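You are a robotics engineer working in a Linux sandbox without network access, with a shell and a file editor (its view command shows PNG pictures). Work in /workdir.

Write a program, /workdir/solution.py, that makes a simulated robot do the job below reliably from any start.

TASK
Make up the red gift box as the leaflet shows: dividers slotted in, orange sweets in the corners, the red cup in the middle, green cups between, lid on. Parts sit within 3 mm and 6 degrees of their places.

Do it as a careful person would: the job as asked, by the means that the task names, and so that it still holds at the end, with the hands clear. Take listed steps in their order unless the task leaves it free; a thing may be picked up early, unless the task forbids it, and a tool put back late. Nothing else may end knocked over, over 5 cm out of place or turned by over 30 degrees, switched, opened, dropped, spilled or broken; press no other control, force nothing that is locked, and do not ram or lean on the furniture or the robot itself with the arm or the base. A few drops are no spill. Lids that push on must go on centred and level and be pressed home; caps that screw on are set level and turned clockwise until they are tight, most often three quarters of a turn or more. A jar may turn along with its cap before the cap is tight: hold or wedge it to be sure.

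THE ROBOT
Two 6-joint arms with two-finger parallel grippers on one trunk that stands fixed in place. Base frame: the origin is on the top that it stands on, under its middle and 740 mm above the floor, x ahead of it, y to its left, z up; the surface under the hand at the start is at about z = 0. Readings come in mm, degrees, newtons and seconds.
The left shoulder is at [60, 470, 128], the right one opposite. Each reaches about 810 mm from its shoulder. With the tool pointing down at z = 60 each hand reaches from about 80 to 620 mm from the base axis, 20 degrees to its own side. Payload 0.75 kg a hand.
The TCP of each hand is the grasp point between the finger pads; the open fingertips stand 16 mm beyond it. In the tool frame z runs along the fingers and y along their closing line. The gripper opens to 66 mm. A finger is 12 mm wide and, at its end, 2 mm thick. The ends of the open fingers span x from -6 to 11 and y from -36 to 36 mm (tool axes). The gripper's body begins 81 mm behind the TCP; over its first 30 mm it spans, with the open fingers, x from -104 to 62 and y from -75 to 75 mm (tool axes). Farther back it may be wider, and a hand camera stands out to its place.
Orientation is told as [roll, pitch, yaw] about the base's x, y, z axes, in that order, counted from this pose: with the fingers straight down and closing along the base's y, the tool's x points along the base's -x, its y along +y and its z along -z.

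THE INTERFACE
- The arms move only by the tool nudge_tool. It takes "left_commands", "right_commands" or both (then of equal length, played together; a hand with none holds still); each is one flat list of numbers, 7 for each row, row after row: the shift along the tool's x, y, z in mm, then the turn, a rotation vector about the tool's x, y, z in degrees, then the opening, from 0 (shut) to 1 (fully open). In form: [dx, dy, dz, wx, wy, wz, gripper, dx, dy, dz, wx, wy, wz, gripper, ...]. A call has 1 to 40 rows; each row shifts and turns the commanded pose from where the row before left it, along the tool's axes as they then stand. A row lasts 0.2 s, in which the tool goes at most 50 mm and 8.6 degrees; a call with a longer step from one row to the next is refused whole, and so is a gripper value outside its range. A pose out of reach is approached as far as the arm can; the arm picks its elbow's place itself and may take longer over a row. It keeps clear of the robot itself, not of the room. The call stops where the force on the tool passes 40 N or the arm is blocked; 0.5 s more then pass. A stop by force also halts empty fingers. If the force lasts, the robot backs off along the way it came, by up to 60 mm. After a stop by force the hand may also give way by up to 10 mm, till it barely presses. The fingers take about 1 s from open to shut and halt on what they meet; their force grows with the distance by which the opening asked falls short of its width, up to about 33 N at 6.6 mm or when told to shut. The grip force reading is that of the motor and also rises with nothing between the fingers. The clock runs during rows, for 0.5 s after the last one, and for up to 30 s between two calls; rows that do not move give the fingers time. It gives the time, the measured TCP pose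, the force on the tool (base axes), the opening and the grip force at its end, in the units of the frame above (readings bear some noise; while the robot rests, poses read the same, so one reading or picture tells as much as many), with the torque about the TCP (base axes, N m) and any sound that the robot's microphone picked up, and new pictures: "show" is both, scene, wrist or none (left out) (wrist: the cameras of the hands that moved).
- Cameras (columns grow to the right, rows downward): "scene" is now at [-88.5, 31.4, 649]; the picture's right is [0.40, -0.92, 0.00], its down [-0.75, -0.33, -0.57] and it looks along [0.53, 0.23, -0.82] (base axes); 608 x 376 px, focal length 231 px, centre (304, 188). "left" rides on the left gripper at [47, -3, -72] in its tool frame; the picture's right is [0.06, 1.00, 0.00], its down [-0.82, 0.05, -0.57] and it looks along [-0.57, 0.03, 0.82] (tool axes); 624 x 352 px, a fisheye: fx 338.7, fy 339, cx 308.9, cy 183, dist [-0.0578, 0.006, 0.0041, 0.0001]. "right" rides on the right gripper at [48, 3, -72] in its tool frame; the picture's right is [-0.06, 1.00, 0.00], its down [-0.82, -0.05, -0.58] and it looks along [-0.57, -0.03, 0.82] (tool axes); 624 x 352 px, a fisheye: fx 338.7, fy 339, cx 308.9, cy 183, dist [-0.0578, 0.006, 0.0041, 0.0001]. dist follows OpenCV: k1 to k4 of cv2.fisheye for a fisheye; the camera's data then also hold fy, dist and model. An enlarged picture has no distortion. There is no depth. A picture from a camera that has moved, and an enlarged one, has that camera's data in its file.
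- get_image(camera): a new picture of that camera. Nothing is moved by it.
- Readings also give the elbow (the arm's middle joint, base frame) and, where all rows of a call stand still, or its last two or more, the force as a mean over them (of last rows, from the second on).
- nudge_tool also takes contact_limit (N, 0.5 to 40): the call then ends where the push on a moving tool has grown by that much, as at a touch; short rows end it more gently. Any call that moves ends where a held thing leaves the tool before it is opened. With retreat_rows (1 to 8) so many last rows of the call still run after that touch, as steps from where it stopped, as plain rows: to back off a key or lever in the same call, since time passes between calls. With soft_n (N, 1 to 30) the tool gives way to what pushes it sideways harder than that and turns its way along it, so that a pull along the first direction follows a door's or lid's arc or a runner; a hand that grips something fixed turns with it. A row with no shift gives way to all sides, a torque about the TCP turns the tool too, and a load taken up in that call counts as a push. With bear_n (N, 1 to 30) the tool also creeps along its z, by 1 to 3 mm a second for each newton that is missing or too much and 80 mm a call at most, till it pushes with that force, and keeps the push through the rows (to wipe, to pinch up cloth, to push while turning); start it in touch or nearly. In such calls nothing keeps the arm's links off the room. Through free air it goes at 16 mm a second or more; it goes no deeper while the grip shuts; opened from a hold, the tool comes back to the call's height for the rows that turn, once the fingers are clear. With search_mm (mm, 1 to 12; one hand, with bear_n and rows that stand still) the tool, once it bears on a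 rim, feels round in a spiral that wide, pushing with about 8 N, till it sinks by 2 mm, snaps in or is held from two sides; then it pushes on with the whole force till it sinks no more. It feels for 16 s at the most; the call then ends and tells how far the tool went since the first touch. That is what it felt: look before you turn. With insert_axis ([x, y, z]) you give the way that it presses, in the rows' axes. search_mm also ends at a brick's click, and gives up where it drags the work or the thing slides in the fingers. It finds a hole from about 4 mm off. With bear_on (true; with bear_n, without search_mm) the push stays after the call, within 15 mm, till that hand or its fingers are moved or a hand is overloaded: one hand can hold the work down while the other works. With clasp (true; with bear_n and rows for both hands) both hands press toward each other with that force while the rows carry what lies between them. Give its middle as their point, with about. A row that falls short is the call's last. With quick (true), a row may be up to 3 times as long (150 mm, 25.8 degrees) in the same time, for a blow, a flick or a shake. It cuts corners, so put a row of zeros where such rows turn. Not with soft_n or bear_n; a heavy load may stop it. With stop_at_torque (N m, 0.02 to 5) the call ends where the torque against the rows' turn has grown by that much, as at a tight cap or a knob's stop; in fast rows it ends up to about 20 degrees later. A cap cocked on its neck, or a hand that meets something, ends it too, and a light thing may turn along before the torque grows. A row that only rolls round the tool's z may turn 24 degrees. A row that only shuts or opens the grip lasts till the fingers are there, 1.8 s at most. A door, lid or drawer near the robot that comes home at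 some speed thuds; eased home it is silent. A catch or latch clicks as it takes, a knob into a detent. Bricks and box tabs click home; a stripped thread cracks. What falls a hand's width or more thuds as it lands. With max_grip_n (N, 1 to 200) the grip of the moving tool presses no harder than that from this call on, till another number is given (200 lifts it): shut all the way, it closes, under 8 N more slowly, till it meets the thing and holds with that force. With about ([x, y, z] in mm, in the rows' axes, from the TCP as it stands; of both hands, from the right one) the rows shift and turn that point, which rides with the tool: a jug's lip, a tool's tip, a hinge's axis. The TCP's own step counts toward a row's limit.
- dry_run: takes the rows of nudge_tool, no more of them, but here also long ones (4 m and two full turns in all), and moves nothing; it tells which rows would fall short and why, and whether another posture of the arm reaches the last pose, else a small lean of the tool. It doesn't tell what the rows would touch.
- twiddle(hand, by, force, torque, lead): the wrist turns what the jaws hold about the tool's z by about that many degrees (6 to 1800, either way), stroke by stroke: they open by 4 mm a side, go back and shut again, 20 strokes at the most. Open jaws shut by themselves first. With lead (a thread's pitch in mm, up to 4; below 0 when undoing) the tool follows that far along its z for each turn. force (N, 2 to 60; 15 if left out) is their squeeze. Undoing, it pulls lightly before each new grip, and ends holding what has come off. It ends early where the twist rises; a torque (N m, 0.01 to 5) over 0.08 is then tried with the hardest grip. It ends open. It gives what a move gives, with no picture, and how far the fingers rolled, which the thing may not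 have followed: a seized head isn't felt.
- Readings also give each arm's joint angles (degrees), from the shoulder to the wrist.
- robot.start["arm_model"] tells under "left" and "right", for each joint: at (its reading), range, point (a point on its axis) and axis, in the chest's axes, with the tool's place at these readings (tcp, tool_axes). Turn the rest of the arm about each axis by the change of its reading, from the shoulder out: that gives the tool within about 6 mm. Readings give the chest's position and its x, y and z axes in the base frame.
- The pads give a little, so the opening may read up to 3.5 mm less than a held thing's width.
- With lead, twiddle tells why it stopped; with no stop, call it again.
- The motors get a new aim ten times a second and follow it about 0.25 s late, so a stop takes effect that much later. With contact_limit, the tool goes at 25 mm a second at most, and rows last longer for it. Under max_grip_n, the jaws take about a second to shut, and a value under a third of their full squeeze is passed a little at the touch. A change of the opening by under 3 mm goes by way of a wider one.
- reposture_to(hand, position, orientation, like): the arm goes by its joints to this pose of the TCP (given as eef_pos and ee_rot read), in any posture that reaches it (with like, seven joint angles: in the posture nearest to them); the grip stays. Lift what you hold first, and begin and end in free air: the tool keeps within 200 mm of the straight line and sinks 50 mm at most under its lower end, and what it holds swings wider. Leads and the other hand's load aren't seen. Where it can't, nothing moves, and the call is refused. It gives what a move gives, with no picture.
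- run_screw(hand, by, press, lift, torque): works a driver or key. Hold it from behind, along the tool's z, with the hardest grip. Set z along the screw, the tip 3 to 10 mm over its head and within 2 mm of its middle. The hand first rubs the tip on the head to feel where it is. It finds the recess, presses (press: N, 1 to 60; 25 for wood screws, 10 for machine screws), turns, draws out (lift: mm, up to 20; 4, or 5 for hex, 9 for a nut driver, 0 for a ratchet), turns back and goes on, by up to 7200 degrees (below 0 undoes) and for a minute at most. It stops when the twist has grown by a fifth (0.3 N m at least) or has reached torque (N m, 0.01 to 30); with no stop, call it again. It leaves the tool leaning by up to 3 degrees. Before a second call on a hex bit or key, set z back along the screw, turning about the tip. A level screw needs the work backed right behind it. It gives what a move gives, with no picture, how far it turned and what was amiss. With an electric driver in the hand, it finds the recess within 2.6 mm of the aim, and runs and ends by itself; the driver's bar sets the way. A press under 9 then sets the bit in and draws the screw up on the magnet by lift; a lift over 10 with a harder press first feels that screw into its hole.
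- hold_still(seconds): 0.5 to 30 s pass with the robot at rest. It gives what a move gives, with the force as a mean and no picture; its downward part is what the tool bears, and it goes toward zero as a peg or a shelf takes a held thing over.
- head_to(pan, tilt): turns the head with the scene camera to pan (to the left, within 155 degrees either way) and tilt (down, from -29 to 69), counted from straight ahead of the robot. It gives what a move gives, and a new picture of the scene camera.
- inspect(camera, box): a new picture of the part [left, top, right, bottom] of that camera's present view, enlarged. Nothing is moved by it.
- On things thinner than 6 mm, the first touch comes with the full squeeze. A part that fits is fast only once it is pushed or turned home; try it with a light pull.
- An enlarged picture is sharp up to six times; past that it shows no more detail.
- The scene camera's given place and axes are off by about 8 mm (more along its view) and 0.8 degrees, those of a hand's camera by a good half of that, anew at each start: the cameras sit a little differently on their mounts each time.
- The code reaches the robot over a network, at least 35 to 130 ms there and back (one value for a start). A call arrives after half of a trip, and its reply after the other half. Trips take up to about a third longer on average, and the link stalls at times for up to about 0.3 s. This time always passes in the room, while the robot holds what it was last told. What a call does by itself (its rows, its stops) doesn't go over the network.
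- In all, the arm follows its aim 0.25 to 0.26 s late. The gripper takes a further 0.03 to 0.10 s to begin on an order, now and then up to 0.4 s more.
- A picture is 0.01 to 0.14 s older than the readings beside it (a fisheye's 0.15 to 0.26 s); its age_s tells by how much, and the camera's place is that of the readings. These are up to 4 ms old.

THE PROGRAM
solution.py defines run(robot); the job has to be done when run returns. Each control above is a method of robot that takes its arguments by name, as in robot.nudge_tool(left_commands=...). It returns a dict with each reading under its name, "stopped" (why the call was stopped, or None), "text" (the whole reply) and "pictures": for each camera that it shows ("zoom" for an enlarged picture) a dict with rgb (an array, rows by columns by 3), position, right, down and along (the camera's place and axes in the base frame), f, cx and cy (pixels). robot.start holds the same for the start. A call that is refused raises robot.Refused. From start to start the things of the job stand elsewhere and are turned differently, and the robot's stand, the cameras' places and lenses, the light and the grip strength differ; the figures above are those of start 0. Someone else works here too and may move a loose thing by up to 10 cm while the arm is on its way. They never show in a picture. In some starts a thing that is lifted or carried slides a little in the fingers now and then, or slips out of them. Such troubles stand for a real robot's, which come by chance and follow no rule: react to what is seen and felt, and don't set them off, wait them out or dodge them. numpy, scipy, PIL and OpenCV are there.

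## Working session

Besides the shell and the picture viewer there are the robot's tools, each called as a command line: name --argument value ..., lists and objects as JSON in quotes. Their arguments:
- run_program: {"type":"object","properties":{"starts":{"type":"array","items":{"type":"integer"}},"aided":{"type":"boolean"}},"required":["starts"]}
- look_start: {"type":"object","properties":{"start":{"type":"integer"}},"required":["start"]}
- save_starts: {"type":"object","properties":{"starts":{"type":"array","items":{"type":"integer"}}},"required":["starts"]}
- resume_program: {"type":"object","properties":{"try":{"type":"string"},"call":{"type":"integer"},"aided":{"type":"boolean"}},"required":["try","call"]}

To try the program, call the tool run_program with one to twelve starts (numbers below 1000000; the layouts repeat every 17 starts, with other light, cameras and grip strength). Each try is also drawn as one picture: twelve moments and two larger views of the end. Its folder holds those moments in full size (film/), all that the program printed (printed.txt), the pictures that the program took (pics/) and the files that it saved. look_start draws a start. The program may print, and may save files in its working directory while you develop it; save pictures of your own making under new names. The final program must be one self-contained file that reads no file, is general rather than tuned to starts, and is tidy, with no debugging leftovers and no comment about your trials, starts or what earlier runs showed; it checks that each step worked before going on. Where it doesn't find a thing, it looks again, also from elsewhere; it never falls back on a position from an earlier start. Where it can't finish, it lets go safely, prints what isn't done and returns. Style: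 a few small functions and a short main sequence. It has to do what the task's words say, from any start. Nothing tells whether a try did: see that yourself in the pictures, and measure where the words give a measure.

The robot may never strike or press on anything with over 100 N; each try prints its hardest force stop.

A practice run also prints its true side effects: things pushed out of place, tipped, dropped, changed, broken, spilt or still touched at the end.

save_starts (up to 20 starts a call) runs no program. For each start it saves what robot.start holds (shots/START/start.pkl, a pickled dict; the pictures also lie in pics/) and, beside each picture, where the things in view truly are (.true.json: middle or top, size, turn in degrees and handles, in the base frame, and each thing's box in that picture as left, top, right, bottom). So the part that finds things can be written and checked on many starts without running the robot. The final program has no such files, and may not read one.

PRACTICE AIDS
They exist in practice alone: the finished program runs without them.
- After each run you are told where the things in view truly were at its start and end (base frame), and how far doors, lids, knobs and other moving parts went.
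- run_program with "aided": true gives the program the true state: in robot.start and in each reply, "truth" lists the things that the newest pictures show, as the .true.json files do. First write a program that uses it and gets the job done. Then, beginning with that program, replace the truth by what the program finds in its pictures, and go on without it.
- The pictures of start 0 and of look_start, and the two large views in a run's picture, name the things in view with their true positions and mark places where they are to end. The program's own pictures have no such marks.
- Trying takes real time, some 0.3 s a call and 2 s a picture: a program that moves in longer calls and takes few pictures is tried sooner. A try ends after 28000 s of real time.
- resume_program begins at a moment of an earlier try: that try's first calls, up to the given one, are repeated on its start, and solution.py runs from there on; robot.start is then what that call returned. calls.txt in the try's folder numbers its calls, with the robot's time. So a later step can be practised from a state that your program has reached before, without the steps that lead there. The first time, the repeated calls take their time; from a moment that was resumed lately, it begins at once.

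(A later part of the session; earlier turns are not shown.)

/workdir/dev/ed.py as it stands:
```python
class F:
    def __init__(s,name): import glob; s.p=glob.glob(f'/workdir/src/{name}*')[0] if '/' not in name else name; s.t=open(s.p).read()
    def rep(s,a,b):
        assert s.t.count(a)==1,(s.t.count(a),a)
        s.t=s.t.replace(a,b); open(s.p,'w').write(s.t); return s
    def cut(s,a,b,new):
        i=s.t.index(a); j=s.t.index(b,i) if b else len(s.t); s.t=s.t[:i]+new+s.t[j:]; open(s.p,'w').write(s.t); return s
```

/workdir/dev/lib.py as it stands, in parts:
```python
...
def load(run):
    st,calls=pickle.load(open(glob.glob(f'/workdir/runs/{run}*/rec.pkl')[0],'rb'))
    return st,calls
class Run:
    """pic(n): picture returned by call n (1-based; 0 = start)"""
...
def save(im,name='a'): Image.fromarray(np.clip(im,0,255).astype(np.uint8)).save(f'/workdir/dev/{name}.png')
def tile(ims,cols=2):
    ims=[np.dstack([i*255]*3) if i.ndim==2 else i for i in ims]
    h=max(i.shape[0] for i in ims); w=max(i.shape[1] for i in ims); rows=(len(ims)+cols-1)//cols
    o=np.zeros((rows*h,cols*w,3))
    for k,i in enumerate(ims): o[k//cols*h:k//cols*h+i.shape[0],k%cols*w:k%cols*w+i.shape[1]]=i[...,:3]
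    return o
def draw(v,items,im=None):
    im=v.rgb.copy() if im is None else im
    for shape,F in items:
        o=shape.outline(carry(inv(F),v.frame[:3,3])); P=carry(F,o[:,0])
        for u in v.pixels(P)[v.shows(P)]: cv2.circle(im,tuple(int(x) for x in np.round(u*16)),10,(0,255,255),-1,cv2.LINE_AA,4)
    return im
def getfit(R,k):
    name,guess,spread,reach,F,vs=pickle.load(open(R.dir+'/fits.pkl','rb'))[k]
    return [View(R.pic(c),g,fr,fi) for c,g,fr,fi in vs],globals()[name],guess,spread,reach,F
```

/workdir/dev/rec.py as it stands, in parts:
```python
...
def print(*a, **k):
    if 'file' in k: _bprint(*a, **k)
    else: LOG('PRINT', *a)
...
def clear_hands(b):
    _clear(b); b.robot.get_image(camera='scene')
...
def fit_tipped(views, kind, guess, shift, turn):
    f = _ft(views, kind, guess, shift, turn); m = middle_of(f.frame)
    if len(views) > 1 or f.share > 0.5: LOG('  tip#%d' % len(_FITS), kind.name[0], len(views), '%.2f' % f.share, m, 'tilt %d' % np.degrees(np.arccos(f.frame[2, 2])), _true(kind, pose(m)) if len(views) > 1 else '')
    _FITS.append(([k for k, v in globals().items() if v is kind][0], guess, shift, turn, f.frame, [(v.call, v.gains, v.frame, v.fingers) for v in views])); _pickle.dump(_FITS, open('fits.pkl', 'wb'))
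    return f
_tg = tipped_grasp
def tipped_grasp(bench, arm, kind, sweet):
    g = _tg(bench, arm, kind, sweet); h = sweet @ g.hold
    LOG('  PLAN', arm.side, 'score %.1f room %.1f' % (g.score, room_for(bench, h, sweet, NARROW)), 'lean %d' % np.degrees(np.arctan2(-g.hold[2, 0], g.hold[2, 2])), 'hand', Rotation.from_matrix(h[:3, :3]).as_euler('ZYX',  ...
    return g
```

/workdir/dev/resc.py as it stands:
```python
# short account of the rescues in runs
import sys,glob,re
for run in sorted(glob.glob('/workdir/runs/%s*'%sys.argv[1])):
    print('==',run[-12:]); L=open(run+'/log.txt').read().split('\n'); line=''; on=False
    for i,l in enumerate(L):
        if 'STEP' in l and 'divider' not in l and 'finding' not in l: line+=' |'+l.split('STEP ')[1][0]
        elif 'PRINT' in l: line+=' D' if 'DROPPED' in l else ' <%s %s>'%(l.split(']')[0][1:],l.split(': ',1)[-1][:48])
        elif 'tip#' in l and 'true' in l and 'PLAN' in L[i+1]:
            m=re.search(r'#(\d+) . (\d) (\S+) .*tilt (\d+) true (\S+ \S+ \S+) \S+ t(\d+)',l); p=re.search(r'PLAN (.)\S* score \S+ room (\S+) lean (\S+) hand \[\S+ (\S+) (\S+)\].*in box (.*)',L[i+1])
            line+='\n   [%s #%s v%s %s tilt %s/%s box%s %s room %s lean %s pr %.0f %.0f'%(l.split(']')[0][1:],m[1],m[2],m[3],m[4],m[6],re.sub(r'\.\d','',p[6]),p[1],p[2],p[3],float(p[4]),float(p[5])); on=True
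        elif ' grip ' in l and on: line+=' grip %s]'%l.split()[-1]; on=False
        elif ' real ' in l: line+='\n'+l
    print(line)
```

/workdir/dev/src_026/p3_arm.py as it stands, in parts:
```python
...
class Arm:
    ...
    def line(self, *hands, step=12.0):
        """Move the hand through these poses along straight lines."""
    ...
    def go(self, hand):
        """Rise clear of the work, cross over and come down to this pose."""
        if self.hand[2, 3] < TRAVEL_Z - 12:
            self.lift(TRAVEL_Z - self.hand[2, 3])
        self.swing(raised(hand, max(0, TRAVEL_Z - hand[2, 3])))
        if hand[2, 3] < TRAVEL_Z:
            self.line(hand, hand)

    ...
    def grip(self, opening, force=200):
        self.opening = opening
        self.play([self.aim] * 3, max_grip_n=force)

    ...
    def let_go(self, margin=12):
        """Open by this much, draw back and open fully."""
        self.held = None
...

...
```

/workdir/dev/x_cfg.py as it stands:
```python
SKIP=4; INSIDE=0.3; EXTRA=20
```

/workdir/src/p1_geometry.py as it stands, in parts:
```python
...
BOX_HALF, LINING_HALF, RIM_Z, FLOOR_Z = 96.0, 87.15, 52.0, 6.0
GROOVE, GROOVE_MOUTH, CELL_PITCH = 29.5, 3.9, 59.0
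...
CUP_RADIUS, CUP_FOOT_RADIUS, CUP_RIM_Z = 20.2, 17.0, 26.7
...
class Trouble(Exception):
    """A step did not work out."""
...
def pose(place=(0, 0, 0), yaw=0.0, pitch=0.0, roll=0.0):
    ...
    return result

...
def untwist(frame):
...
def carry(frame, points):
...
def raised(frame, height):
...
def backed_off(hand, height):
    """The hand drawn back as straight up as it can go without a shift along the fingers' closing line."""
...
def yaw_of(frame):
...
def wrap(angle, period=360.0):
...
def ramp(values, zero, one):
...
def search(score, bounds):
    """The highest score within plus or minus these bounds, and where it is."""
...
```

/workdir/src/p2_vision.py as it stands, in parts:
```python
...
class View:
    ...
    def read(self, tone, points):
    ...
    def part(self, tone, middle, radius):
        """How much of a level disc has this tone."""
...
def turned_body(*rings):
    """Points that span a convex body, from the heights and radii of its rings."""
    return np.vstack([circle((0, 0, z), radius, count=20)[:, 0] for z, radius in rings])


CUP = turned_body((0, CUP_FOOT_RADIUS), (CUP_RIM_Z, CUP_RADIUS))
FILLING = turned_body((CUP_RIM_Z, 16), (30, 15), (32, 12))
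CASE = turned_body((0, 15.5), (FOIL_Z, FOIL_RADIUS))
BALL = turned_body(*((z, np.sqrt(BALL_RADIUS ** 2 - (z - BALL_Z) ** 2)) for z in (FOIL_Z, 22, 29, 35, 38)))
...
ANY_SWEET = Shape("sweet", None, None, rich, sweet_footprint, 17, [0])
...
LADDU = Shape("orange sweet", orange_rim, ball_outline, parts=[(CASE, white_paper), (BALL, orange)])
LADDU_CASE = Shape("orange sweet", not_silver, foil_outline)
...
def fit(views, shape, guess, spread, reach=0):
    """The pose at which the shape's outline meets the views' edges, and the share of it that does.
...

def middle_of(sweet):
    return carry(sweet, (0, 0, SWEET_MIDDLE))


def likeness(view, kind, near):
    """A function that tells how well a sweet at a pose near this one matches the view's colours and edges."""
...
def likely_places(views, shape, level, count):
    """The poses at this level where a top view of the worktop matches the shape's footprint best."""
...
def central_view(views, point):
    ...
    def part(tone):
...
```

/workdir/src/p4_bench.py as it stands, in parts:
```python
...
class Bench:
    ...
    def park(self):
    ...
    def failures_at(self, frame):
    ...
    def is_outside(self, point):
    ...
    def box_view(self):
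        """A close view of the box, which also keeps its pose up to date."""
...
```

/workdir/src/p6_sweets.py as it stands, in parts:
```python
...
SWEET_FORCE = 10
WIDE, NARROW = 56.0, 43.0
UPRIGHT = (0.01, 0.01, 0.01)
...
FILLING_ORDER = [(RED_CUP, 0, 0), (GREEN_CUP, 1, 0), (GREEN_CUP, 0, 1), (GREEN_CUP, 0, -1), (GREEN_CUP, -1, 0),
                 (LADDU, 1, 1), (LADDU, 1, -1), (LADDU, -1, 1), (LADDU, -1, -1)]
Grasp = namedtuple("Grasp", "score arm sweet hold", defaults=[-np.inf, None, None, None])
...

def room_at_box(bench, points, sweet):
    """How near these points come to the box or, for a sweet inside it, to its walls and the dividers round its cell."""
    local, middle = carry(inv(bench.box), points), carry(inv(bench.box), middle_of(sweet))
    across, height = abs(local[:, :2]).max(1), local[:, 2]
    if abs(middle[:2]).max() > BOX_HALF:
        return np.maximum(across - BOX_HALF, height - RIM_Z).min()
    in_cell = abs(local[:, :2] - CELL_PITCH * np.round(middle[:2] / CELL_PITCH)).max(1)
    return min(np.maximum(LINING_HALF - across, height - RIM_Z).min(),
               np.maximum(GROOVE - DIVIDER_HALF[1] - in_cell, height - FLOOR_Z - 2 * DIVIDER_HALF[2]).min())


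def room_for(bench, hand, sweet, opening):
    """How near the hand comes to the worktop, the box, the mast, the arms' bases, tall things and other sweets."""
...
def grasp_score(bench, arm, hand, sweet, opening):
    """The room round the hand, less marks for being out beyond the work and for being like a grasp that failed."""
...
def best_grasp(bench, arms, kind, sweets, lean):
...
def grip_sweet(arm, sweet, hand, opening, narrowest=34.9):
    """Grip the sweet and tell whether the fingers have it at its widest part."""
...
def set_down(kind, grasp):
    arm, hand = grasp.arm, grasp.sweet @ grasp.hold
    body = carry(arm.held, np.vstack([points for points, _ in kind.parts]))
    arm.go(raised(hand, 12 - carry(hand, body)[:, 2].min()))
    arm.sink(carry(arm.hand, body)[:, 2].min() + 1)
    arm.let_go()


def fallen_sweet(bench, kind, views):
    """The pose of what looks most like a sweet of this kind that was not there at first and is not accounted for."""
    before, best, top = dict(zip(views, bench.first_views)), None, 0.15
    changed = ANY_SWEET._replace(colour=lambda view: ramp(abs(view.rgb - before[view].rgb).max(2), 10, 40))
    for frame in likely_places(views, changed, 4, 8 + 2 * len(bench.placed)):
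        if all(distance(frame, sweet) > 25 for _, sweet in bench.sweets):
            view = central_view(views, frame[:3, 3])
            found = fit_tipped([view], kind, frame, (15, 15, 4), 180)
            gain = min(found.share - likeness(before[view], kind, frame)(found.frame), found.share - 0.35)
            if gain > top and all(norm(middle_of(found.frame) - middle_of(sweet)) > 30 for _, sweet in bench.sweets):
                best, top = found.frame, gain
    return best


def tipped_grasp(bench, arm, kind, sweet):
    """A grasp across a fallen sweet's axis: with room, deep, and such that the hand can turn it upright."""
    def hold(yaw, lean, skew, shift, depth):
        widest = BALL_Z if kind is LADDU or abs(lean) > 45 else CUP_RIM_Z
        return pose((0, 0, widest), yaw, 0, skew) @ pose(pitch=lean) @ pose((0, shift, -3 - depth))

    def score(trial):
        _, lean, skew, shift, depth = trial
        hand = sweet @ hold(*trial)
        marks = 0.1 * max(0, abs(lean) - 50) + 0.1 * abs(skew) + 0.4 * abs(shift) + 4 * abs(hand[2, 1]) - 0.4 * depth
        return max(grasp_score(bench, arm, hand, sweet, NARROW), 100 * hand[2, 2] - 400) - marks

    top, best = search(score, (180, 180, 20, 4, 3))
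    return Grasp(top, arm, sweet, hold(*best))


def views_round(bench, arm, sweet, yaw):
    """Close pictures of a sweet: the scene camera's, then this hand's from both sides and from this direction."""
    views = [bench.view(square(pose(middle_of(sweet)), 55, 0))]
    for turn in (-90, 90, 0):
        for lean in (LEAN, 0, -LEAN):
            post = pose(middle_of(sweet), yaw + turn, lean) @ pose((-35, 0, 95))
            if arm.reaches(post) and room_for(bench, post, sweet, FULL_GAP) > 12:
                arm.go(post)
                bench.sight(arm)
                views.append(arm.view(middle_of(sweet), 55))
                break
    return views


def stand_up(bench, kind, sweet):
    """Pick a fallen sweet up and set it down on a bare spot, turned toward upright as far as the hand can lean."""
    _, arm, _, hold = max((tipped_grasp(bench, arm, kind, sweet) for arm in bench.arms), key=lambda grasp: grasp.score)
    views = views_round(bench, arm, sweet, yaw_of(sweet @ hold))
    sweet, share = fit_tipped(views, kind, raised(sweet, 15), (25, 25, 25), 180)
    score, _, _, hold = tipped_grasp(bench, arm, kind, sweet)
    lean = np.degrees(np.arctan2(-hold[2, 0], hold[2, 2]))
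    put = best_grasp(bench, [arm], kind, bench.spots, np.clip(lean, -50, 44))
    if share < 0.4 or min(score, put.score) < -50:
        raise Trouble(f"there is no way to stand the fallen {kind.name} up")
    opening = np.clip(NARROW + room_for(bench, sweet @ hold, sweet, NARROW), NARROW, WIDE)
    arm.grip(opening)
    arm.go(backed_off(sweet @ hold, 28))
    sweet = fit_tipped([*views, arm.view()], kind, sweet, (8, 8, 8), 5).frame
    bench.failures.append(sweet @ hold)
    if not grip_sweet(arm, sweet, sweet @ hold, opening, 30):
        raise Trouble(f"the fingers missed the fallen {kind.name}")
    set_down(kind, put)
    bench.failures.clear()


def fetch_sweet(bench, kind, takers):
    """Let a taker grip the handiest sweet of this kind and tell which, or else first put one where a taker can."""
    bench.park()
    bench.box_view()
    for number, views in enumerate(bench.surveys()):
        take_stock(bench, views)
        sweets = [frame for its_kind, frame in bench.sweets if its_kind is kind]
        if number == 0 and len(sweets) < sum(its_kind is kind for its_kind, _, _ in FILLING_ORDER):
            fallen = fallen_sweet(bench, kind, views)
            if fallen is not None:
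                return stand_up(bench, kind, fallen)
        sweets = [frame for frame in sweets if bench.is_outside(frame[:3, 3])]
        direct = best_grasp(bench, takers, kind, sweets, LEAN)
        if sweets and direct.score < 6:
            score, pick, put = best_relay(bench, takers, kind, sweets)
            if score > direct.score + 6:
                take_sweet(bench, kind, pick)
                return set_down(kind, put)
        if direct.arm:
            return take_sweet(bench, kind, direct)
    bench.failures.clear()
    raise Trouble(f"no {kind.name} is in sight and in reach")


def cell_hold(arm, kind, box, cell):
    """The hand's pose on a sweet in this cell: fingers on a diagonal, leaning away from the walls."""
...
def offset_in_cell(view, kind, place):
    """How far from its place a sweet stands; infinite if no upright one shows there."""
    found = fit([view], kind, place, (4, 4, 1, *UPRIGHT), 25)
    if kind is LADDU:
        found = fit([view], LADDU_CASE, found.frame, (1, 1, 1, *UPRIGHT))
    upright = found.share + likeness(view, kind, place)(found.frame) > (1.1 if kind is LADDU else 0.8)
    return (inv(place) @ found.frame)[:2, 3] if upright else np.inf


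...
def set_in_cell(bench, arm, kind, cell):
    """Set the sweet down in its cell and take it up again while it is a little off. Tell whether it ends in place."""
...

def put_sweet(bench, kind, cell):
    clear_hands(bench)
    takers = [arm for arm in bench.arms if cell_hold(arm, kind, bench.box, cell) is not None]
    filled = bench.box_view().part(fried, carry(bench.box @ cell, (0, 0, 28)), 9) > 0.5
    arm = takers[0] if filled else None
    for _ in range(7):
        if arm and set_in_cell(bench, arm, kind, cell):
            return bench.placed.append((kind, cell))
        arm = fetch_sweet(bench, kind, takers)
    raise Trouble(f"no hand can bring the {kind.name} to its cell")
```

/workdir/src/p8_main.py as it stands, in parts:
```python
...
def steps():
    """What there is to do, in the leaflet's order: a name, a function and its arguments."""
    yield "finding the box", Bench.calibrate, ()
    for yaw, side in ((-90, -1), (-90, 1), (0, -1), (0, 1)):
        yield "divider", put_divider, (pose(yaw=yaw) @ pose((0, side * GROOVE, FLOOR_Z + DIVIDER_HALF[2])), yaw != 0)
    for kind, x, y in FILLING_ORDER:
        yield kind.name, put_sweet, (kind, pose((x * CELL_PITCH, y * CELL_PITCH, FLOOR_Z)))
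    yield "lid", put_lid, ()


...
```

View /workdir/dev/a.png

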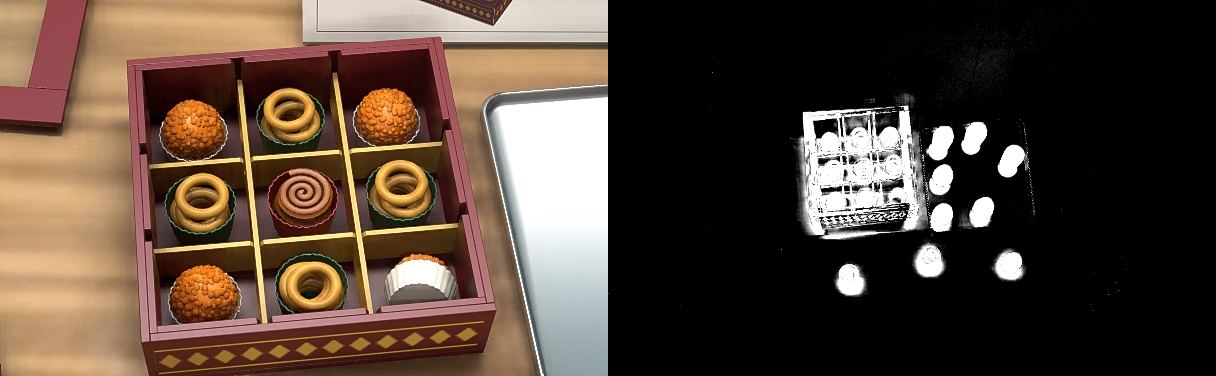

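```bash
cd /workdir && python3 - <<'E'
exec(open('/workdir/dev/ed.py').read())
F('p2').rep("turned_body((0, 15.5),","turned_body((0, CUP_FOOT_RADIUS),").rep("radius, count=20)","radius, count=36)").rep('''def middle_of(sweet):''','''def body_of(kind, sweet):
    return carry(sweet, np.vstack([points for points, _ in kind.parts]))


def middle_of(sweet):''')
F('p6').rep("body = carry(arm.held, np.vstack([points for points, _ in kind.parts]))","body = body_of(kind, arm.held)").rep('''def room_at_box(bench, points, sweet):
    """How near these points come to the box or, for a sweet inside it, to its walls and the dividers round its cell."""
    local, middle = carry(inv(bench.box), points), carry(inv(bench.box), middle_of(sweet))
    across, height = abs(local[:, :2]).max(1), local[:, 2]
    if abs(middle[:2]).max() > BOX_HALF:
        return np.maximum(across - BOX_HALF, height - RIM_Z).min()
    in_cell = abs(local[:, :2] - CELL_PITCH * np.round(middle[:2] / CELL_PITCH)).max(1)
''','''def cell_at(x, y):
    return pose((x * CELL_PITCH, y * CELL_PITCH, FLOOR_Z))


def cell_under(bench, sweet):
    return cell_at(*np.round(middle_of(inv(bench.box) @ sweet)[:2] / CELL_PITCH).clip(-1, 1))


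def room_at_box(bench, points, sweet):
    """How near these points come to the box or, for a sweet inside it, to its walls and the dividers round its cell."""
    local = carry(inv(bench.box), points)
    across, height = abs(local[:, :2]).max(1), local[:, 2]
    if bench.is_outside(middle_of(sweet)):
        return np.maximum(across - BOX_HALF, height - RIM_Z).min()
    in_cell = abs(local[:, :2] - cell_under(bench, sweet)[:2, 3]).max(1)
''').cut('def fallen_sweet','def views_round','''def fallen_sweet(bench, kind, views):
    """The pose of what looks most like a sweet of this kind that was not there at first and is not accounted for."""
    def is_unknown(frame):
        return all(norm(middle_of(frame) - middle_of(sweet)) > 30 for _, sweet in bench.sweets)

    before, best, top = dict(zip(views, bench.first_views)), None, 0.15
    changed = ANY_SWEET._replace(colour=lambda view: ramp(abs(view.rgb - before[view].rgb).max(2), 10, 40))
    cells = [bench.box @ cell_at(x, y) for _, x, y in FILLING_ORDER]
    for frame in filter(is_unknown, [*cells, *likely_places(views, changed, 4, 8 + 2 * len(bench.placed))]):
        view = central_view(views, frame[:3, 3])
        sweet, share = fit_tipped([view], kind, frame, (18, 18, 4), 180)
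        gain = share - max(0.1, likeness(before[view], kind, frame)(sweet))
        gain -= 0.05 * bench.failures_at(pose(middle_of(sweet)))
        if gain > top and is_unknown(sweet):
            best, top = sweet, gain
    return best


def tipped_grasp(bench, arm, kind, sweet):
    """A grasp on a fallen sweet and its opening: with room, square on, deep, and fit for turning it upright."""
    def weigh(yaw, pitch, roll, depth):
        turn = pose(middle_of(sweet), yaw, pitch, roll)
        body = body_of(kind, inv(turn) @ sweet)
        touched = [body[across > across.max() - 1] for across in (body[:, 1], -body[:, 1])]
        first, second = (spot.mean(0) for spot in touched)
        hand = turn @ pose((*(first + second)[:2] / 2, min(spot[:, 2].max() for spot in touched) - 4 - depth))
        opening = np.ptp(body[:, 1]) + 3
        score = grasp_score(bench, arm, hand, sweet, opening)
        to_turn = np.degrees(np.arccos(hand[:3, 2] @ sweet[:3, 2]))
        marks = 0.3 * norm((first - second)[::2]) + 0.1 * max(0, to_turn - 50) + 6 * abs(hand[:3, 1] @ sweet[:3, 2])
        score += 2 * min(0, room_for(bench, hand, sweet, opening)) + 0.6 * depth - 0.05 * abs(roll) - marks
        return Grasp(max(score, -100), arm, sweet, inv(sweet) @ hand), opening

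    return weigh(*search(lambda trial: weigh(*trial)[0].score, (180, 50, 30, 7))[1])


''').cut('def stand_up','def fetch_sweet','''def take_fallen(bench, kind, sweet):
    """Grip a fallen sweet. Tell with which arm, and the sweet's pose."""
    bench.failures.append(pose(middle_of(sweet)))
    _, arm, _, hold = max((tipped_grasp(bench, arm, kind, sweet)[0] for arm in bench.arms), key=lambda g: g.score)
    views = views_round(bench, arm, sweet, yaw_of(sweet @ hold))
    sweet, share = fit_tipped(views, kind, raised(sweet, 15), (25, 25, 25), 180)
    (score, _, _, hold), opening = tipped_grasp(bench, arm, kind, sweet)
    if share < 0.25 or score < -60:
        raise Trouble(f"no fallen {kind.name} can be gripped there")
    opening += np.clip(room_for(bench, sweet @ hold, sweet, opening), 0, 12)
    arm.grip(opening)
    arm.go(backed_off(sweet @ hold, 28))
    seen = fit_tipped([*views, arm.view()], kind, sweet, (8, 8, 8), 5).frame
    if not grip_sweet(arm, seen, seen @ hold, opening, 27):
        bench.failures[-1] = sweet @ hold
        raise Trouble(f"the fingers missed the fallen {kind.name}")
    bench.failures.clear()
    return arm, sweet


def recover(bench, kind, sweet):
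    """Draw a fallen sweet away from its cell's sides or else set it on a bare spot, turned toward upright."""
    arm, sweet = take_fallen(bench, kind, sweet)
    to_middle = middle_of(bench.box @ cell_under(bench, sweet)) - middle_of(sweet)
    if 5 < norm(to_middle[:2]) < 15 and abs(to_middle[2]) < 8:
        arm.line(*[pose((*to_middle[:2], 3)) @ arm.hand] * 3)
        return arm.let_go(6)
    lean = np.degrees(np.arctan2(-arm.held[0, 2], arm.held[2, 2]))
    put = best_grasp(bench, [arm], kind, bench.spots, np.clip(lean, -50, 44))
    if put.arm is None:
        raise Trouble(f"there is no bare spot for the fallen {kind.name}")
    set_down(kind, put)


''').rep("return stand_up(bench, kind, fallen)","return recover(bench, kind, fallen)").rep("WIDE, NARROW = 56.0, 43.0","WIDE = 56.0").rep('''    bench.park()
    bench.box_view()
    for number''','''    for number''').cut('def put_sweet',None,'''def put_sweet(bench, kind, cell):
    for _ in range(7):
        clear_hands(bench)
        filled = bench.box_view().part(fried, carry(bench.box @ cell, (0, 0, 28)), 9) > 0.5
        takers = [arm for arm in bench.arms if cell_hold(arm, kind, bench.box, cell) is not None]
        for arm in takers[:1] if filled else []:
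            if set_in_cell(bench, arm, kind, cell):
                return bench.placed.append((kind, cell))
            arm.park()
        arm = fetch_sweet(bench, kind, takers)
        if arm and set_in_cell(bench, arm, kind, cell):
            return bench.placed.append((kind, cell))
    raise Trouble(f"no hand can bring the {kind.name} to its cell")
''')
F('p8').rep("pose((x * CELL_PITCH, y * CELL_PITCH, FLOOR_Z))","cell_at(x, y)")
F('/workdir/dev/rec.py').rep("g = _tg(bench, arm, kind, sweet); h","g, op = _tg(bench, arm, kind, sweet); h").rep("sweet, NARROW)","sweet, op)").rep("'mid in hand'","'op %d' % op, 'mid in hand'").rep("    return g\n","    return g, op\n")
E
cat > dev/t59.py <<'E'
exec(open('/workdir/dev/t52.py').read().split("if __name__")[0])
import re
res={}
for run in sorted(glob.glob('/workdir/runs/02[46]*')):
    R=Run(os.path.basename(run)); fs=pickle.load(open(run+'/fits.pkl','rb'))
    for m in re.finditer(r'fit#(\d+) (?:orange sweet|green cup|red cup) (\d\.\d\d)',open(run+'/log.txt').read()):
        f=fs[int(m[1])]; what='take' if f[3]==50 else 'held' if f[2][2]==3 else 'cell'
        if (what=='cell' and f[0]!='LADDU') or (what=='take' and float(m[2])<.45):
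            (v,),sh,g,sp,_,F=getfit(R,int(m[1])); sh=LADDU if sh is LADDU_CASE else sh
            res.setdefault((what,f[0]),[]).append((float(m[2])+likeness(v,sh,F)(F),float(m[2]),run[-3:]+'#'+m[1]))
for k in res: r=sorted(res[k]); print(k,len(r),'median %.2f max %.2f'%(r[len(r)//2][0],r[-1][0]),*['%.2f(%.2f)@%s'%x for x in r[:6]])
E
python3 dev/t59.py; python3 dev/t52.py | awk '{printf "%s%s:%s/%s ",$2,$3,$(NF-3),$(NF-1)}'
```

```text
('cell', 'RED_CUP') 19 median 1.43 max 1.69 1.09(0.38)@132#259 1.13(0.40)@166#287 1.19(0.48)@183#266 1.24(0.50)@149#252 1.29(0.57)@179#266 1.29(0.58)@165#266
('cell', 'GREEN_CUP') 84 median 1.26 max 1.49 0.91(0.33)@213#327 0.92(0.40)@145#292 0.97(0.42)@165#303 0.97(0.48)@213#312 0.99(0.40)@196#349 1.00(0.50)@t88#313
('take', 'LADDU') 3 median -0.19 max -0.02 -0.79(0.00)@132#330 -0.19(0.00)@118#349 -0.02(0.10)@166#446
('take', 'GREEN_CUP') 9 median 0.12 max 0.26 -0.22(0.00)@149#281 -0.09(0.07)@213#279 0.10(0.22)@148#381 0.11(0.22)@148#361 0.12(0.23)@148#391 0.14(0.25)@148#351
('cell', 'LADDU_CASE') 45 median 2.00 max 2.06 0.70(0.25)@196#381 1.33(0.57)@149#371 1.52(0.68)@213#385 1.52(0.78)@213#380 1.54(0.67)@165#377 1.55(0.73)@183#373
('take', 'RED_CUP') 1 median -0.08 max -0.08 -0.08(0.08)@183#248
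r0.77:48/50 g0.68:130/82 g0.71:75/74 g0.81:147/147 o0.87:61/36 o0.93:71/68 o0.49:90/103 o0.88:73/65 r0.57:127/82 g0.66:12/9 g0.61:79/82 o1.01:3/0 o0.20:87/0 r0.62:84/87 g0.75:7/0 g0.77:165/171 g0.02:15/0 o0.11:15/0 o0.98:7/0 o0.95:33/20 r0.62:10/0 g0.59:82/82 g0.64:6/0 o0.74:145/149 o0.97:2/0 o0.41:124/111 
```

```bash
cd /workdir && sed -i 's/(1.1 if kind is LADDU else 0.8)/(1.15 if kind is LADDU else 0.7)/' src/p6_sweets.py && echo "SKIP=0; INSIDE=0.6; EXTRA=10" > dev/x_cfg.py; ./build.sh dev/rec.py dev/x_drop2.py dev/x_cfg.py
```

```text
built 1551 lines
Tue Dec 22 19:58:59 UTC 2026
```

run_program --starts '[199,166,196,200]' --aided true

```text
start 199: the program ran to its end; ended at 1856 s after 1120 calls; force stops 0; side effects: none; picture: runs/030_start199/film.png
truly, at the start (base frame, mm): 
truly, at the end (base frame, mm): red gift box middle [317.0, 8.0, 26.0], turned 93.0 degrees; gold divider middle [288.0, 6.0, 20.0], turned -87.0 degrees; gold divider middle [347.0, 9.0, 20.0], turned -87.0 degrees; gold divider middle [319.0, -21.0, 20.0], turned 3.0 degrees; gold divider middle [316.0, 37.0, 20.0], turned 3.0 degrees; orange laddu middle [230.0, -162.0, 23.0], turned -161.0 degrees; orange laddu middle [242.0, -243.0, 23.0], turned 144.0 degrees; orange laddu middle [379.0, -49.0, 25.0], turned 9.0 degrees; orange laddu middle [371.0, 70.0, 25.0], turned 100.0 degrees; cup of fried rings middle [321.0, -53.0, 22.0], turned -89.0 degrees; cup of fried rings middle [376.0, 8.0, 22.0], turned -96.0 degrees; cup of fried rings middle [313.0, 66.0, 22.0], turned 36.0 degrees; cup of fried rings middle [260.0, 4.0, 22.0], turned -123.0 degrees; cup of fried coils middle [318.0, 7.0, 22.0], turned -80.0 degrees; window lid middle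 [485.0, 236.0, 17.0], turned -94.0 degrees; brass barrel middle [335.0, -465.0, 57.0], turned -90.0 degrees

start 166: the program ran to its end; ended at 1114 s after 775 calls; force stops 0; side effects: none; picture: runs/030_start166/film.png
truly, at the start (base frame, mm): 
truly, at the end (base frame, mm): red gift box middle [341.0, 1.0, 26.0], turned -83.0 degrees; gold divider middle [370.0, 5.0, 20.0], turned -83.0 degrees; gold divider middle [312.0, -2.0, 20.0], turned -83.0 degrees; gold divider middle [345.0, -28.0, 20.0], turned 8.0 degrees; gold divider middle [337.0, 30.0, 20.0], turned 7.0 degrees; orange laddu middle [392.0, 67.0, 25.0], turned 47.0 degrees; orange laddu middle [407.0, -49.0, 25.0], turned -159.0 degrees; orange laddu middle [290.0, -64.0, 25.0], turned 156.0 degrees; orange laddu middle [274.0, 52.0, 25.0], turned -175.0 degrees; cup of fried rings middle [350.0, -57.0, 22.0], turned 15.0 degrees; cup of fried rings middle [283.0, -7.0, 22.0], turned -57.0 degrees; cup of fried rings middle [400.0, 9.0, 22.0], turned -136.0 degrees; cup of fried rings middle [333.0, 60.0, 22.0], turned -154.0 degrees; cup of fried coils middle [341.0, 1.0, 22.0], turned 89.0 degrees; window lid middle [484.0, 235.0, 17.0], turned -91.0 degrees; brass barrel middle [335.0, -465.0, 57.0], turned -90.0 degrees

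start 196: the program ran to its end; ended at 809 s after 730 calls; force stops 7, the hardest at 45 N; side effects: none; picture: runs/030_start196/film.png
truly, at the start (base frame, mm): 
truly, at the end (base frame, mm): red gift box middle [286.0, -46.0, 26.0], turned -96.0 degrees; gold divider middle [254.0, -40.0, 31.0], turned -96.0 degrees; gold divider middle [315.0, -49.0, 20.0], turned -96.0 degrees; gold divider middle [195.0, 233.0, 22.0], turned -104.0 degrees; gold divider middle [285.0, -74.0, 43.0], turned -7.0 degrees; orange laddu middle [246.0, -177.0, 23.0], turned 86.0 degrees; orange laddu middle [453.0, -426.0, 19.0], turned 67.0 degrees; orange laddu middle [110.0, -101.0, 19.0], turned -178.0 degrees; orange laddu middle [306.0, -210.0, 23.0], turned 51.0 degrees; cup of fried rings middle [380.0, -244.0, 20.0], turned -109.0 degrees; cup of fried rings middle [308.0, -327.0, 20.0], turned -39.0 degrees; cup of fried rings middle [445.0, -147.0, 16.0], turned 178.0 degrees; cup of fried rings middle [61.0, -286.0, 16.0], turned -43.0 degrees; cup of fried coils middle [380.0, -331.0, 20.0], turned 103.0 degrees; window lid middle [507.0, 224.0, 17.0], turned -93.0 degrees; brass barrel middle [335.0, -465.0, 57.0], turned -90.0 degrees

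start 200: the program ran to its end; ended at 785 s after 573 calls; force stops 0; side effects: none; picture: runs/030_start200/film.png
truly, at the start (base frame, mm): 
truly, at the end (base frame, mm): red gift box middle [340.0, 2.0, 26.0], turned -83.0 degrees; gold divider middle [369.0, 6.0, 20.0], turned -83.0 degrees; gold divider middle [310.0, -1.0, 20.0], turned -83.0 degrees; gold divider middle [336.0, 32.0, 20.0], turned 7.0 degrees; gold divider middle [343.0, -28.0, 20.0], turned 7.0 degrees; orange laddu middle [299.0, -168.0, 23.0], turned -102.0 degrees; orange laddu middle [301.0, -247.0, 23.0], turned 97.0 degrees; orange laddu middle [240.0, -310.0, 23.0], turned -176.0 degrees; orange laddu middle [93.0, -109.0, 19.0], turned 130.0 degrees; cup of fried rings middle [90.0, -277.0, 16.0], turned -53.0 degrees; cup of fried rings middle [506.0, -366.0, 16.0], turned 115.0 degrees; cup of fried rings middle [399.0, 10.0, 22.0], turned 156.0 degrees; cup of fried rings middle [186.0, 123.0, 16.0], turned -88.0 degrees; cup of fried coils middle [338.0, 2.0, 22.0], turned -90.0 degrees; window lid middle [484.0, 235.0, 17.0], turned -91.0 degrees; brass barrel middle [335.0, -465.0, 57.0], turned -90.0 degrees
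```

```bash
cd /workdir; python3 dev/resc.py 030 | cut -c1-420; grep -nE "STEP|PRINT" runs/030_start196/log.txt | cut -c1-130 | head -14
```

```text
== 030_start166
 |r D
   [297 #369 v4 0.67 tilt 7/0 box[6 -5 22] r room 3.2 lean 23 pr 21 -8 grip 38.1] |g D
   [378 #421 v4 0.50 tilt 15/0 box[-27 -28 61] r room 18.5 lean 0 pr -4 -15 grip 40.0] |g D |g D |g D |o D |o D |o D |o D |l |h
[775] real 1233 cpu 120
== 030_start196
 <439 stopped in row 4 (left hand): the force on the t> <513 stopped in row 5 (left hand): the force on the t> <560 stopped in row 5 (left hand): the force on the t> <604 stopped in row 7 (left hand): the force on the t> <643 stopped in row 7 (left hand): the force on the t> <671 stopped in row 7 (left hand): the force on the t> <710 stopped in row 8 (left hand): the force on the t> |h <730 divider, red cup, green cu
[730] real 1146 cpu 69
== 030_start199
 <212 the divider is no longer where it was> |r D <317 stopped in row 7 (left hand): the held thing lef>
   [346 #410 v4 0.67 tilt 8/0 box[8 -8 23] r room 0.7 lean 29 pr 25 -9 grip 39.8]
   [387 #445 v4 0.67 tilt 6/0 box[3 -5 22] l room 0.4 lean -26 pr -32 -3 grip 40.8] |g D |g D |g D |g D |o D |o D
   [738 #662 v4 0.90 tilt 8/0 box[64 -54 21] r room -0.3 lean 19 pr 15 -8 grip 38.9]
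   [780 #691 v2 0.95 tilt 12/0 box[66 -53 21] l room -0.0 lean -23 pr -19 12 grip 38.8]
   [821 #720 v2 0.72 tilt 28/0 box[66 -55 21] l room -2.8 lean 24 pr 9 17 grip 38.5]
   [871 #751 v4 0.88 tilt 8/0 box[66 -55 20] r room -1.1 lean -19 pr -21 9 grip 38.1]
   [916 #780 v2 0.79 tilt 23/0 box[66 -57 22] l room 0.5 lean 0 pr -23 9 grip 38.7] |o <999 no orange sweet is in sight and in reach> <1019 no orange sweet is in sight and in reach> <1039 no orange sweet is in sight and in reach> <1059 no orange sweet is in sight and in reach> <1079 no orange sweet is in sight and in reach> <1099 no orange sweet is in sight and in reach> <1119 no orange sweet is in sight and in reach
[1120] real 2299 cpu 399
== 030_start200
 |r D
   [351 #421 v4 0.61 tilt 99/82 box[1 -203 25] r room 14.0 lean -82 pr 16 16 grip 39.9] |g D |g D
   [494 #513 v4 0.65 tilt 97/82 box[34 -116 19] r room 12.2 lean -114 pr -17 0 grip 40.0]
   [529 #545 v4 0.75 tilt 80/82 box[-213 152 19] l room 13.9 lean 62 pr -18 -0 grip 40.8] <549 the hand fell short of its aim> <551 the hand fell short of its aim> <553 the hand fell short of its aim> <555 the hand fell short of its aim> <557 the hand fell short of its aim> <559 the hand fell short of its aim> |h <561 the hand fell short of its aim> <563 the hand fell short of its aim> <565 the hand fell short of its
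[573] real 966 cpu 120
1:[3] STEP finding the box
11:[38] STEP divider [-29.5 -0.0]
31:[106] STEP divider [29.5 0.0]
49:[171] STEP divider [0.0 -29.5]
67:[228] STEP divider [0.0 29.5]
121:[439] PRINT divider: stopped in row 4 (left hand): the force on the tool passed its limit at 44 N (the readings are from after
141:[513] PRINT divider: stopped in row 5 (left hand): the force on the tool passed its limit at 45 N (the readings are from after
154:[560] PRINT divider: stopped in row 5 (left hand): the force on the tool passed its limit at 42 N (the readings are from after
167:[604] PRINT divider: stopped in row 7 (left hand): the force on the tool passed its limit at 42 N (the readings are from after
178:[643] PRINT divider: stopped in row 7 (left hand): the force on the tool passed its limit at 43 N (the readings are from after
187:[671] PRINT divider: stopped in row 7 (left hand): the force on the tool passed its limit at 42 N (the readings are from after
198:[710] PRINT divider: stopped in row 8 (left hand): the force on the tool passed its limit at 42 N (the readings are from after
199:[710] STEP hands
201:[730] PRINT Not done: divider, red cup, green cup, green cup, green cup, green cup, orange sweet, orange sweet, orange sweet, 
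```

```bash
cd /workdir && sed -n 49,122p runs/030_start196/log.txt | cut -c1-140
```

```text
[171] STEP divider [0.0 -29.5]
[173]   fit#209 box 0.84 [0.1 0.0 0.1 0.0 0.0 0.0] at [260.3 13.2 0.1] true 262 6 26 y-95 t0
[175]   fit#212 divider 0.02 [-0.0 -0.1 -6.3 0.0 -0.3 -0.0] at [257.7 -16.2 13.7] true 233 8 20 y-95 t0
[183]   fit#224 divider 1.00 [-0.1 -0.1 0.1 0.0 -0.0 0.4] at [225.6 228.4 22.1] true 228 221 22 y-104 t180
[187]     settle 3 [0.3 -0.5 -0.2] at [225.6 228.4 21.1]
[188]     grip left 2.1
[194]     ends [-1.6 1.6 5.9] [-1.6 2.1 7.7]
[198]     settle 4 [-0.0 0.4 -0.4] at [257.4 -17.1 69.8]
[200]     ends [0.8 0.4 -2.0] [0.8 0.5 0.7]
[203]     settle 3 [0.2 0.4 -0.6] at [256.3 -17.0 70.1]
[205]     ends [-0.2 0.9 -0.2] [-0.2 0.2 -0.3]
[208]     ends [-0.2 -0.1 40.8] [-0.2 -0.5 40.1]
[211]     ends [-0.3 0.3 33.5] [-0.3 0.8 32.9]
[214]     ends [-0.1 0.1 15.9] [-0.1 0.6 15.8]
[217]     ends [-0.4 -0.0 -0.5] [-0.4 0.6 -0.3]
[226]   fit#275 box 0.89 [-0.4 0.2 0.3 0.0 0.1 0.0] at [259.8 13.4 0.3] true 262 6 26 y-95 t0
[228]   fit#278 divider 0.92 [-0.0 -0.3 -0.0 0.0 0.3 -0.1] at [257.7 -16.5 20.0] true 259 -23 20 y-5 t180
[228]     ends [-0.1 -0.4 -0.4] [-0.1 -0.2 0.4]
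[228] STEP divider [0.0 29.5]
[230]   fit#280 box 0.89 [-0.0 0.0 0.1 0.0 0.0 0.0] at [260.1 13.2 0.1] true 262 6 26 y-95 t0
[232]   fit#283 divider 0.03 [-0.0 -0.1 -8.5 0.0 -1.2 -0.0] at [262.5 42.5 11.5] true 233 8 20 y-95 t0
[240]   fit#295 divider 1.00 [-0.8 -0.0 0.1 0.0 0.0 0.3] at [190.9 236.7 22.1] true 194 229 22 y-104 t180
[243]     settle 2 [-0.1 -0.4 1.8] at [190.9 236.7 21.1]
[244]     grip left 2.2
[250]     ends [1.3 1.3 5.5] [1.3 2.5 5.9]
[253]     settle 3 [0.1 0.2 0.0] at [261.9 42.4 72.8]
[255]     ends [0.2 3.1 -1.8] [0.2 0.5 -0.3]
[264]     settle 9 [0.1 -0.5 0.5] at [261.5 41.1 73.9]
[266]     ends [0.4 -1.0 1.5] [0.4 -0.5 -0.2]
[269]     ends [-0.3 -2.0 45.5] [-0.3 -1.3 44.5]
[272]     ends [-0.4 -3.0 45.6] [-0.4 -1.3 44.0]
[275]     ends [0.7 -4.3 45.9] [6.9 -0.7 -0.6]
[278]     ends [3.7 -3.4 52.5] [10.5 -2.4 3.2]
[282]     settle 4 [-0.2 0.4 -0.7] at [263.9 34.5 71.4]
[284]     ends [-1.4 4.9 -10.2] [-0.7 -0.8 5.0]
[288]     settle 4 [-0.3 -0.1 -1.1] at [263.0 33.1 73.3]
[290]     ends [-1.0 -2.5 -5.7] [-0.7 0.1 4.5]
[299]     settle 9 [-0.7 0.1 -0.0] at [262.7 34.1 72.7]
[301]     ends [-0.9 5.5 -5.4] [-0.8 0.5 0.0]
[310]     settle 9 [1.4 -0.3 0.1] at [261.9 31.4 75.4]
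[313]     ends [1.1 -0.3 42.4] [1.1 0.3 40.1]
[316]     ends [1.4 -1.2 41.3] [1.7 0.5 31.9]
[319]     ends [1.7 -9.8 18.1] [2.6 -1.3 2.9]
[326]     settle 7 [0.2 0.6 -0.3] at [264.1 35.1 71.6]
[328]     ends [0.6 1.7 -3.6] [0.6 0.9 0.1]
[331]     settle 3 [-0.1 -0.5 -1.5] at [263.2 34.7 73.0]
[333]     ends [1.0 0.1 1.4] [1.0 -0.7 -1.8]
[339]     settle 6 [0.0 0.2 -1.4] at [262.5 34.4 71.8]
[341]     ends [-0.3 4.7 -4.5] [-0.3 0.5 -1.4]
[350]     settle 9 [-0.3 0.5 -1.3] at [262.2 32.0 73.4]
[353]     ends [-0.3 0.1 43.1] [-0.2 0.1 42.0]
[356]     ends [0.3 -0.7 42.9] [0.8 0.1 29.0]
[359]     ends [0.9 -6.5 19.8] [1.9 -0.8 2.1]
[364]     settle 5 [-0.2 0.3 1.0] at [263.6 34.3 71.2]
[366]     ends [0.5 0.8 -2.7] [0.6 1.1 1.1]
[375]     settle 9 [-0.7 0.9 -0.7] at [262.4 33.8 72.9]
[377]     ends [-0.7 2.1 -2.1] [-0.7 1.3 -1.1]
[382]     settle 5 [0.2 0.4 0.3] at [262.2 33.2 73.8]
[384]     ends [0.1 -0.8 2.1] [0.1 -0.2 0.5]
[387]     ends [-0.2 -2.2 46.0] [-0.1 -0.5 40.5]
[390]     ends [0.2 -2.5 45.9] [1.0 -0.2 29.6]
[393]     ends [2.2 -4.3 20.0] [3.0 -1.4 2.5]
[398]     settle 5 [-0.3 -0.1 -0.6] at [263.7 32.7 71.0]
[400]     ends [1.3 1.7 -1.9] [1.3 0.1 -1.2]
[409]     settle 9 [-0.9 -1.4 -0.1] at [262.1 31.7 71.9]
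[411]     ends [-1.0 -2.7 0.2] [-1.0 -1.7 -0.6]
[420]     settle 9 [2.0 -0.7 0.9] at [262.3 32.4 72.0]
[422]     ends [0.9 -0.8 -1.7] [0.9 -0.3 1.5]
[428]     settle 6 [0.4 -0.7 0.6] at [263.2 32.4 72.9]
[431]     ends [0.5 -0.2 42.9] [0.5 -0.1 40.0]
[434]     ends [-0.1 0.2 36.1] [-0.0 0.0 32.9]
[437]     ends [0.4 -0.5 30.6] [0.4 -0.8 35.2]
[439] PRINT divider: stopped in row 4 (left hand): the force on the tool passed its limit at 44 N (the readings are from after the stop); th
[445]   fit#514 box 0.84 [-0.1 0.0 0.1 0.0 -0.0 0.0] at [264.6 -0.9 0.1] true 267 -8 26 y-94 t0
```

```bash
cd /workdir && cat > dev/t60.py <<'E'
exec(open('/workdir/dev/lib.py').read())
R=Run(sys.argv[1]); fs=pickle.load(open(R.dir+'/fits.pkl','rb')); ims=[]
for c in map(int,sys.argv[2:]):
    best=None
    for k,f in enumerate(fs):
        if 'DIVIDER' in f[0] and f[5][-1][0]==c:
            vs,sh,g,sp,re,F=getfit(R,k); r=fit(vs,sh,g,sp,re)
            if best is None or r.share>best[0].share: best=(r,vs,sh,k)
    r,vs,sh,k=best; box=[x[4] for x in fs[:k] if x[0]=='BOX' and x[5][0][3] is None][-1]
    T=R.calls[c-2][2]['truth']+R.calls[c-1][2]['truth']; tb=[t for t in T if t['name']=='red gift box'][-1]
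    M=box@inv(pose((*tb['centre'][:2],0),yaw_of(box)+wrap(tb['yaw']-yaw_of(box),90)))
    t=min((t for t in T if 'divider' in t['name']),key=lambda t:norm(carry(M,t['centre'])-r.frame[:3,3]))
    print(c,'%.2f'%r.share,[round(fit([v],sh,r.frame,[.01]*6).share,2) for v in vs],'fit',untwist(inv(box)@r.frame),'true',carry(inv(box)@M,t['centre']),wrap(t['yaw']-tb['yaw'],90),t['tilt'])
    ims+=[draw(v,[(sh,r.frame)]) for v in vs]
save(tile(ims[:6],2))
E
python3 dev/t60.py 030_start196 255 266 301 250 269 272 284 290 313 341 353
```

```text
255 0.43 [np.float64(0.29), np.float64(0.6)] fit [ 0.  31.1 68.4  0.8  0.5  0.8] true [-0.6 30.1 69. ] 1.0 180
266 0.44 [np.float64(0.3), np.float64(0.56)] fit [-0.  28.7 70.1  0.3 -0.5 -0.2] true [-0.5 29.1 70. ] 0.0 179
301 0.47 [np.float64(0.27), np.float64(0.64)] fit [-1.  32.4 66.8  0.3  1.7  1.6] true [-2.  27.9 70. ] -1.0 179
250 0.41 [np.float64(0.3), np.float64(0.56)] fit [ 1.1 31.2 75.2  0.7  0.1 -0.4] true [ 0.3 31.1 75. ] 0.0 179
269 0.61 [np.float64(0.38), np.float64(0.86)] fit [-0.4 27.9 65.  -0.  -0.3 -0.2] true [-2.4 27.9 65. ] 0.0 179
272 0.59 [np.float64(0.32), np.float64(0.88)] fit [-0.5 27.4 64.8 -0.4 -0.5 -0.5] true [-1.4 27.  65. ] 0.0 179
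284 0.43 [np.float64(0.33), np.float64(0.55)] fit [-0.5 31.5 66.9  0.4  4.8  1.8] true [-0.  29.1 68. ] 0.0 176
290 0.40 [np.float64(0.21), np.float64(0.6)] fit [-0.7 28.3 68.9 -0.1  3.2 -0.8] true [-1.8 25.9 70. ] -2.0 177
313 0.43 [np.float64(0.14), np.float64(0.71)] fit [ 0.9 29.5 61.3 -0.1 -0.7 -0.2] true [-0.7 25.  64. ] -3.0 177
341 0.49 [np.float64(0.3), np.float64(0.67)] fit [-0.6 32.1 66.5 -0.   1.   1.3] true [-2.  28.9 68. ] 0.0 179
353 0.47 [np.float64(0.15), np.float64(0.8)] fit [-0.3 29.6 62.6 -0.2 -0.3  0. ] true [-1.9 26.9 64. ] -2.0 178
```

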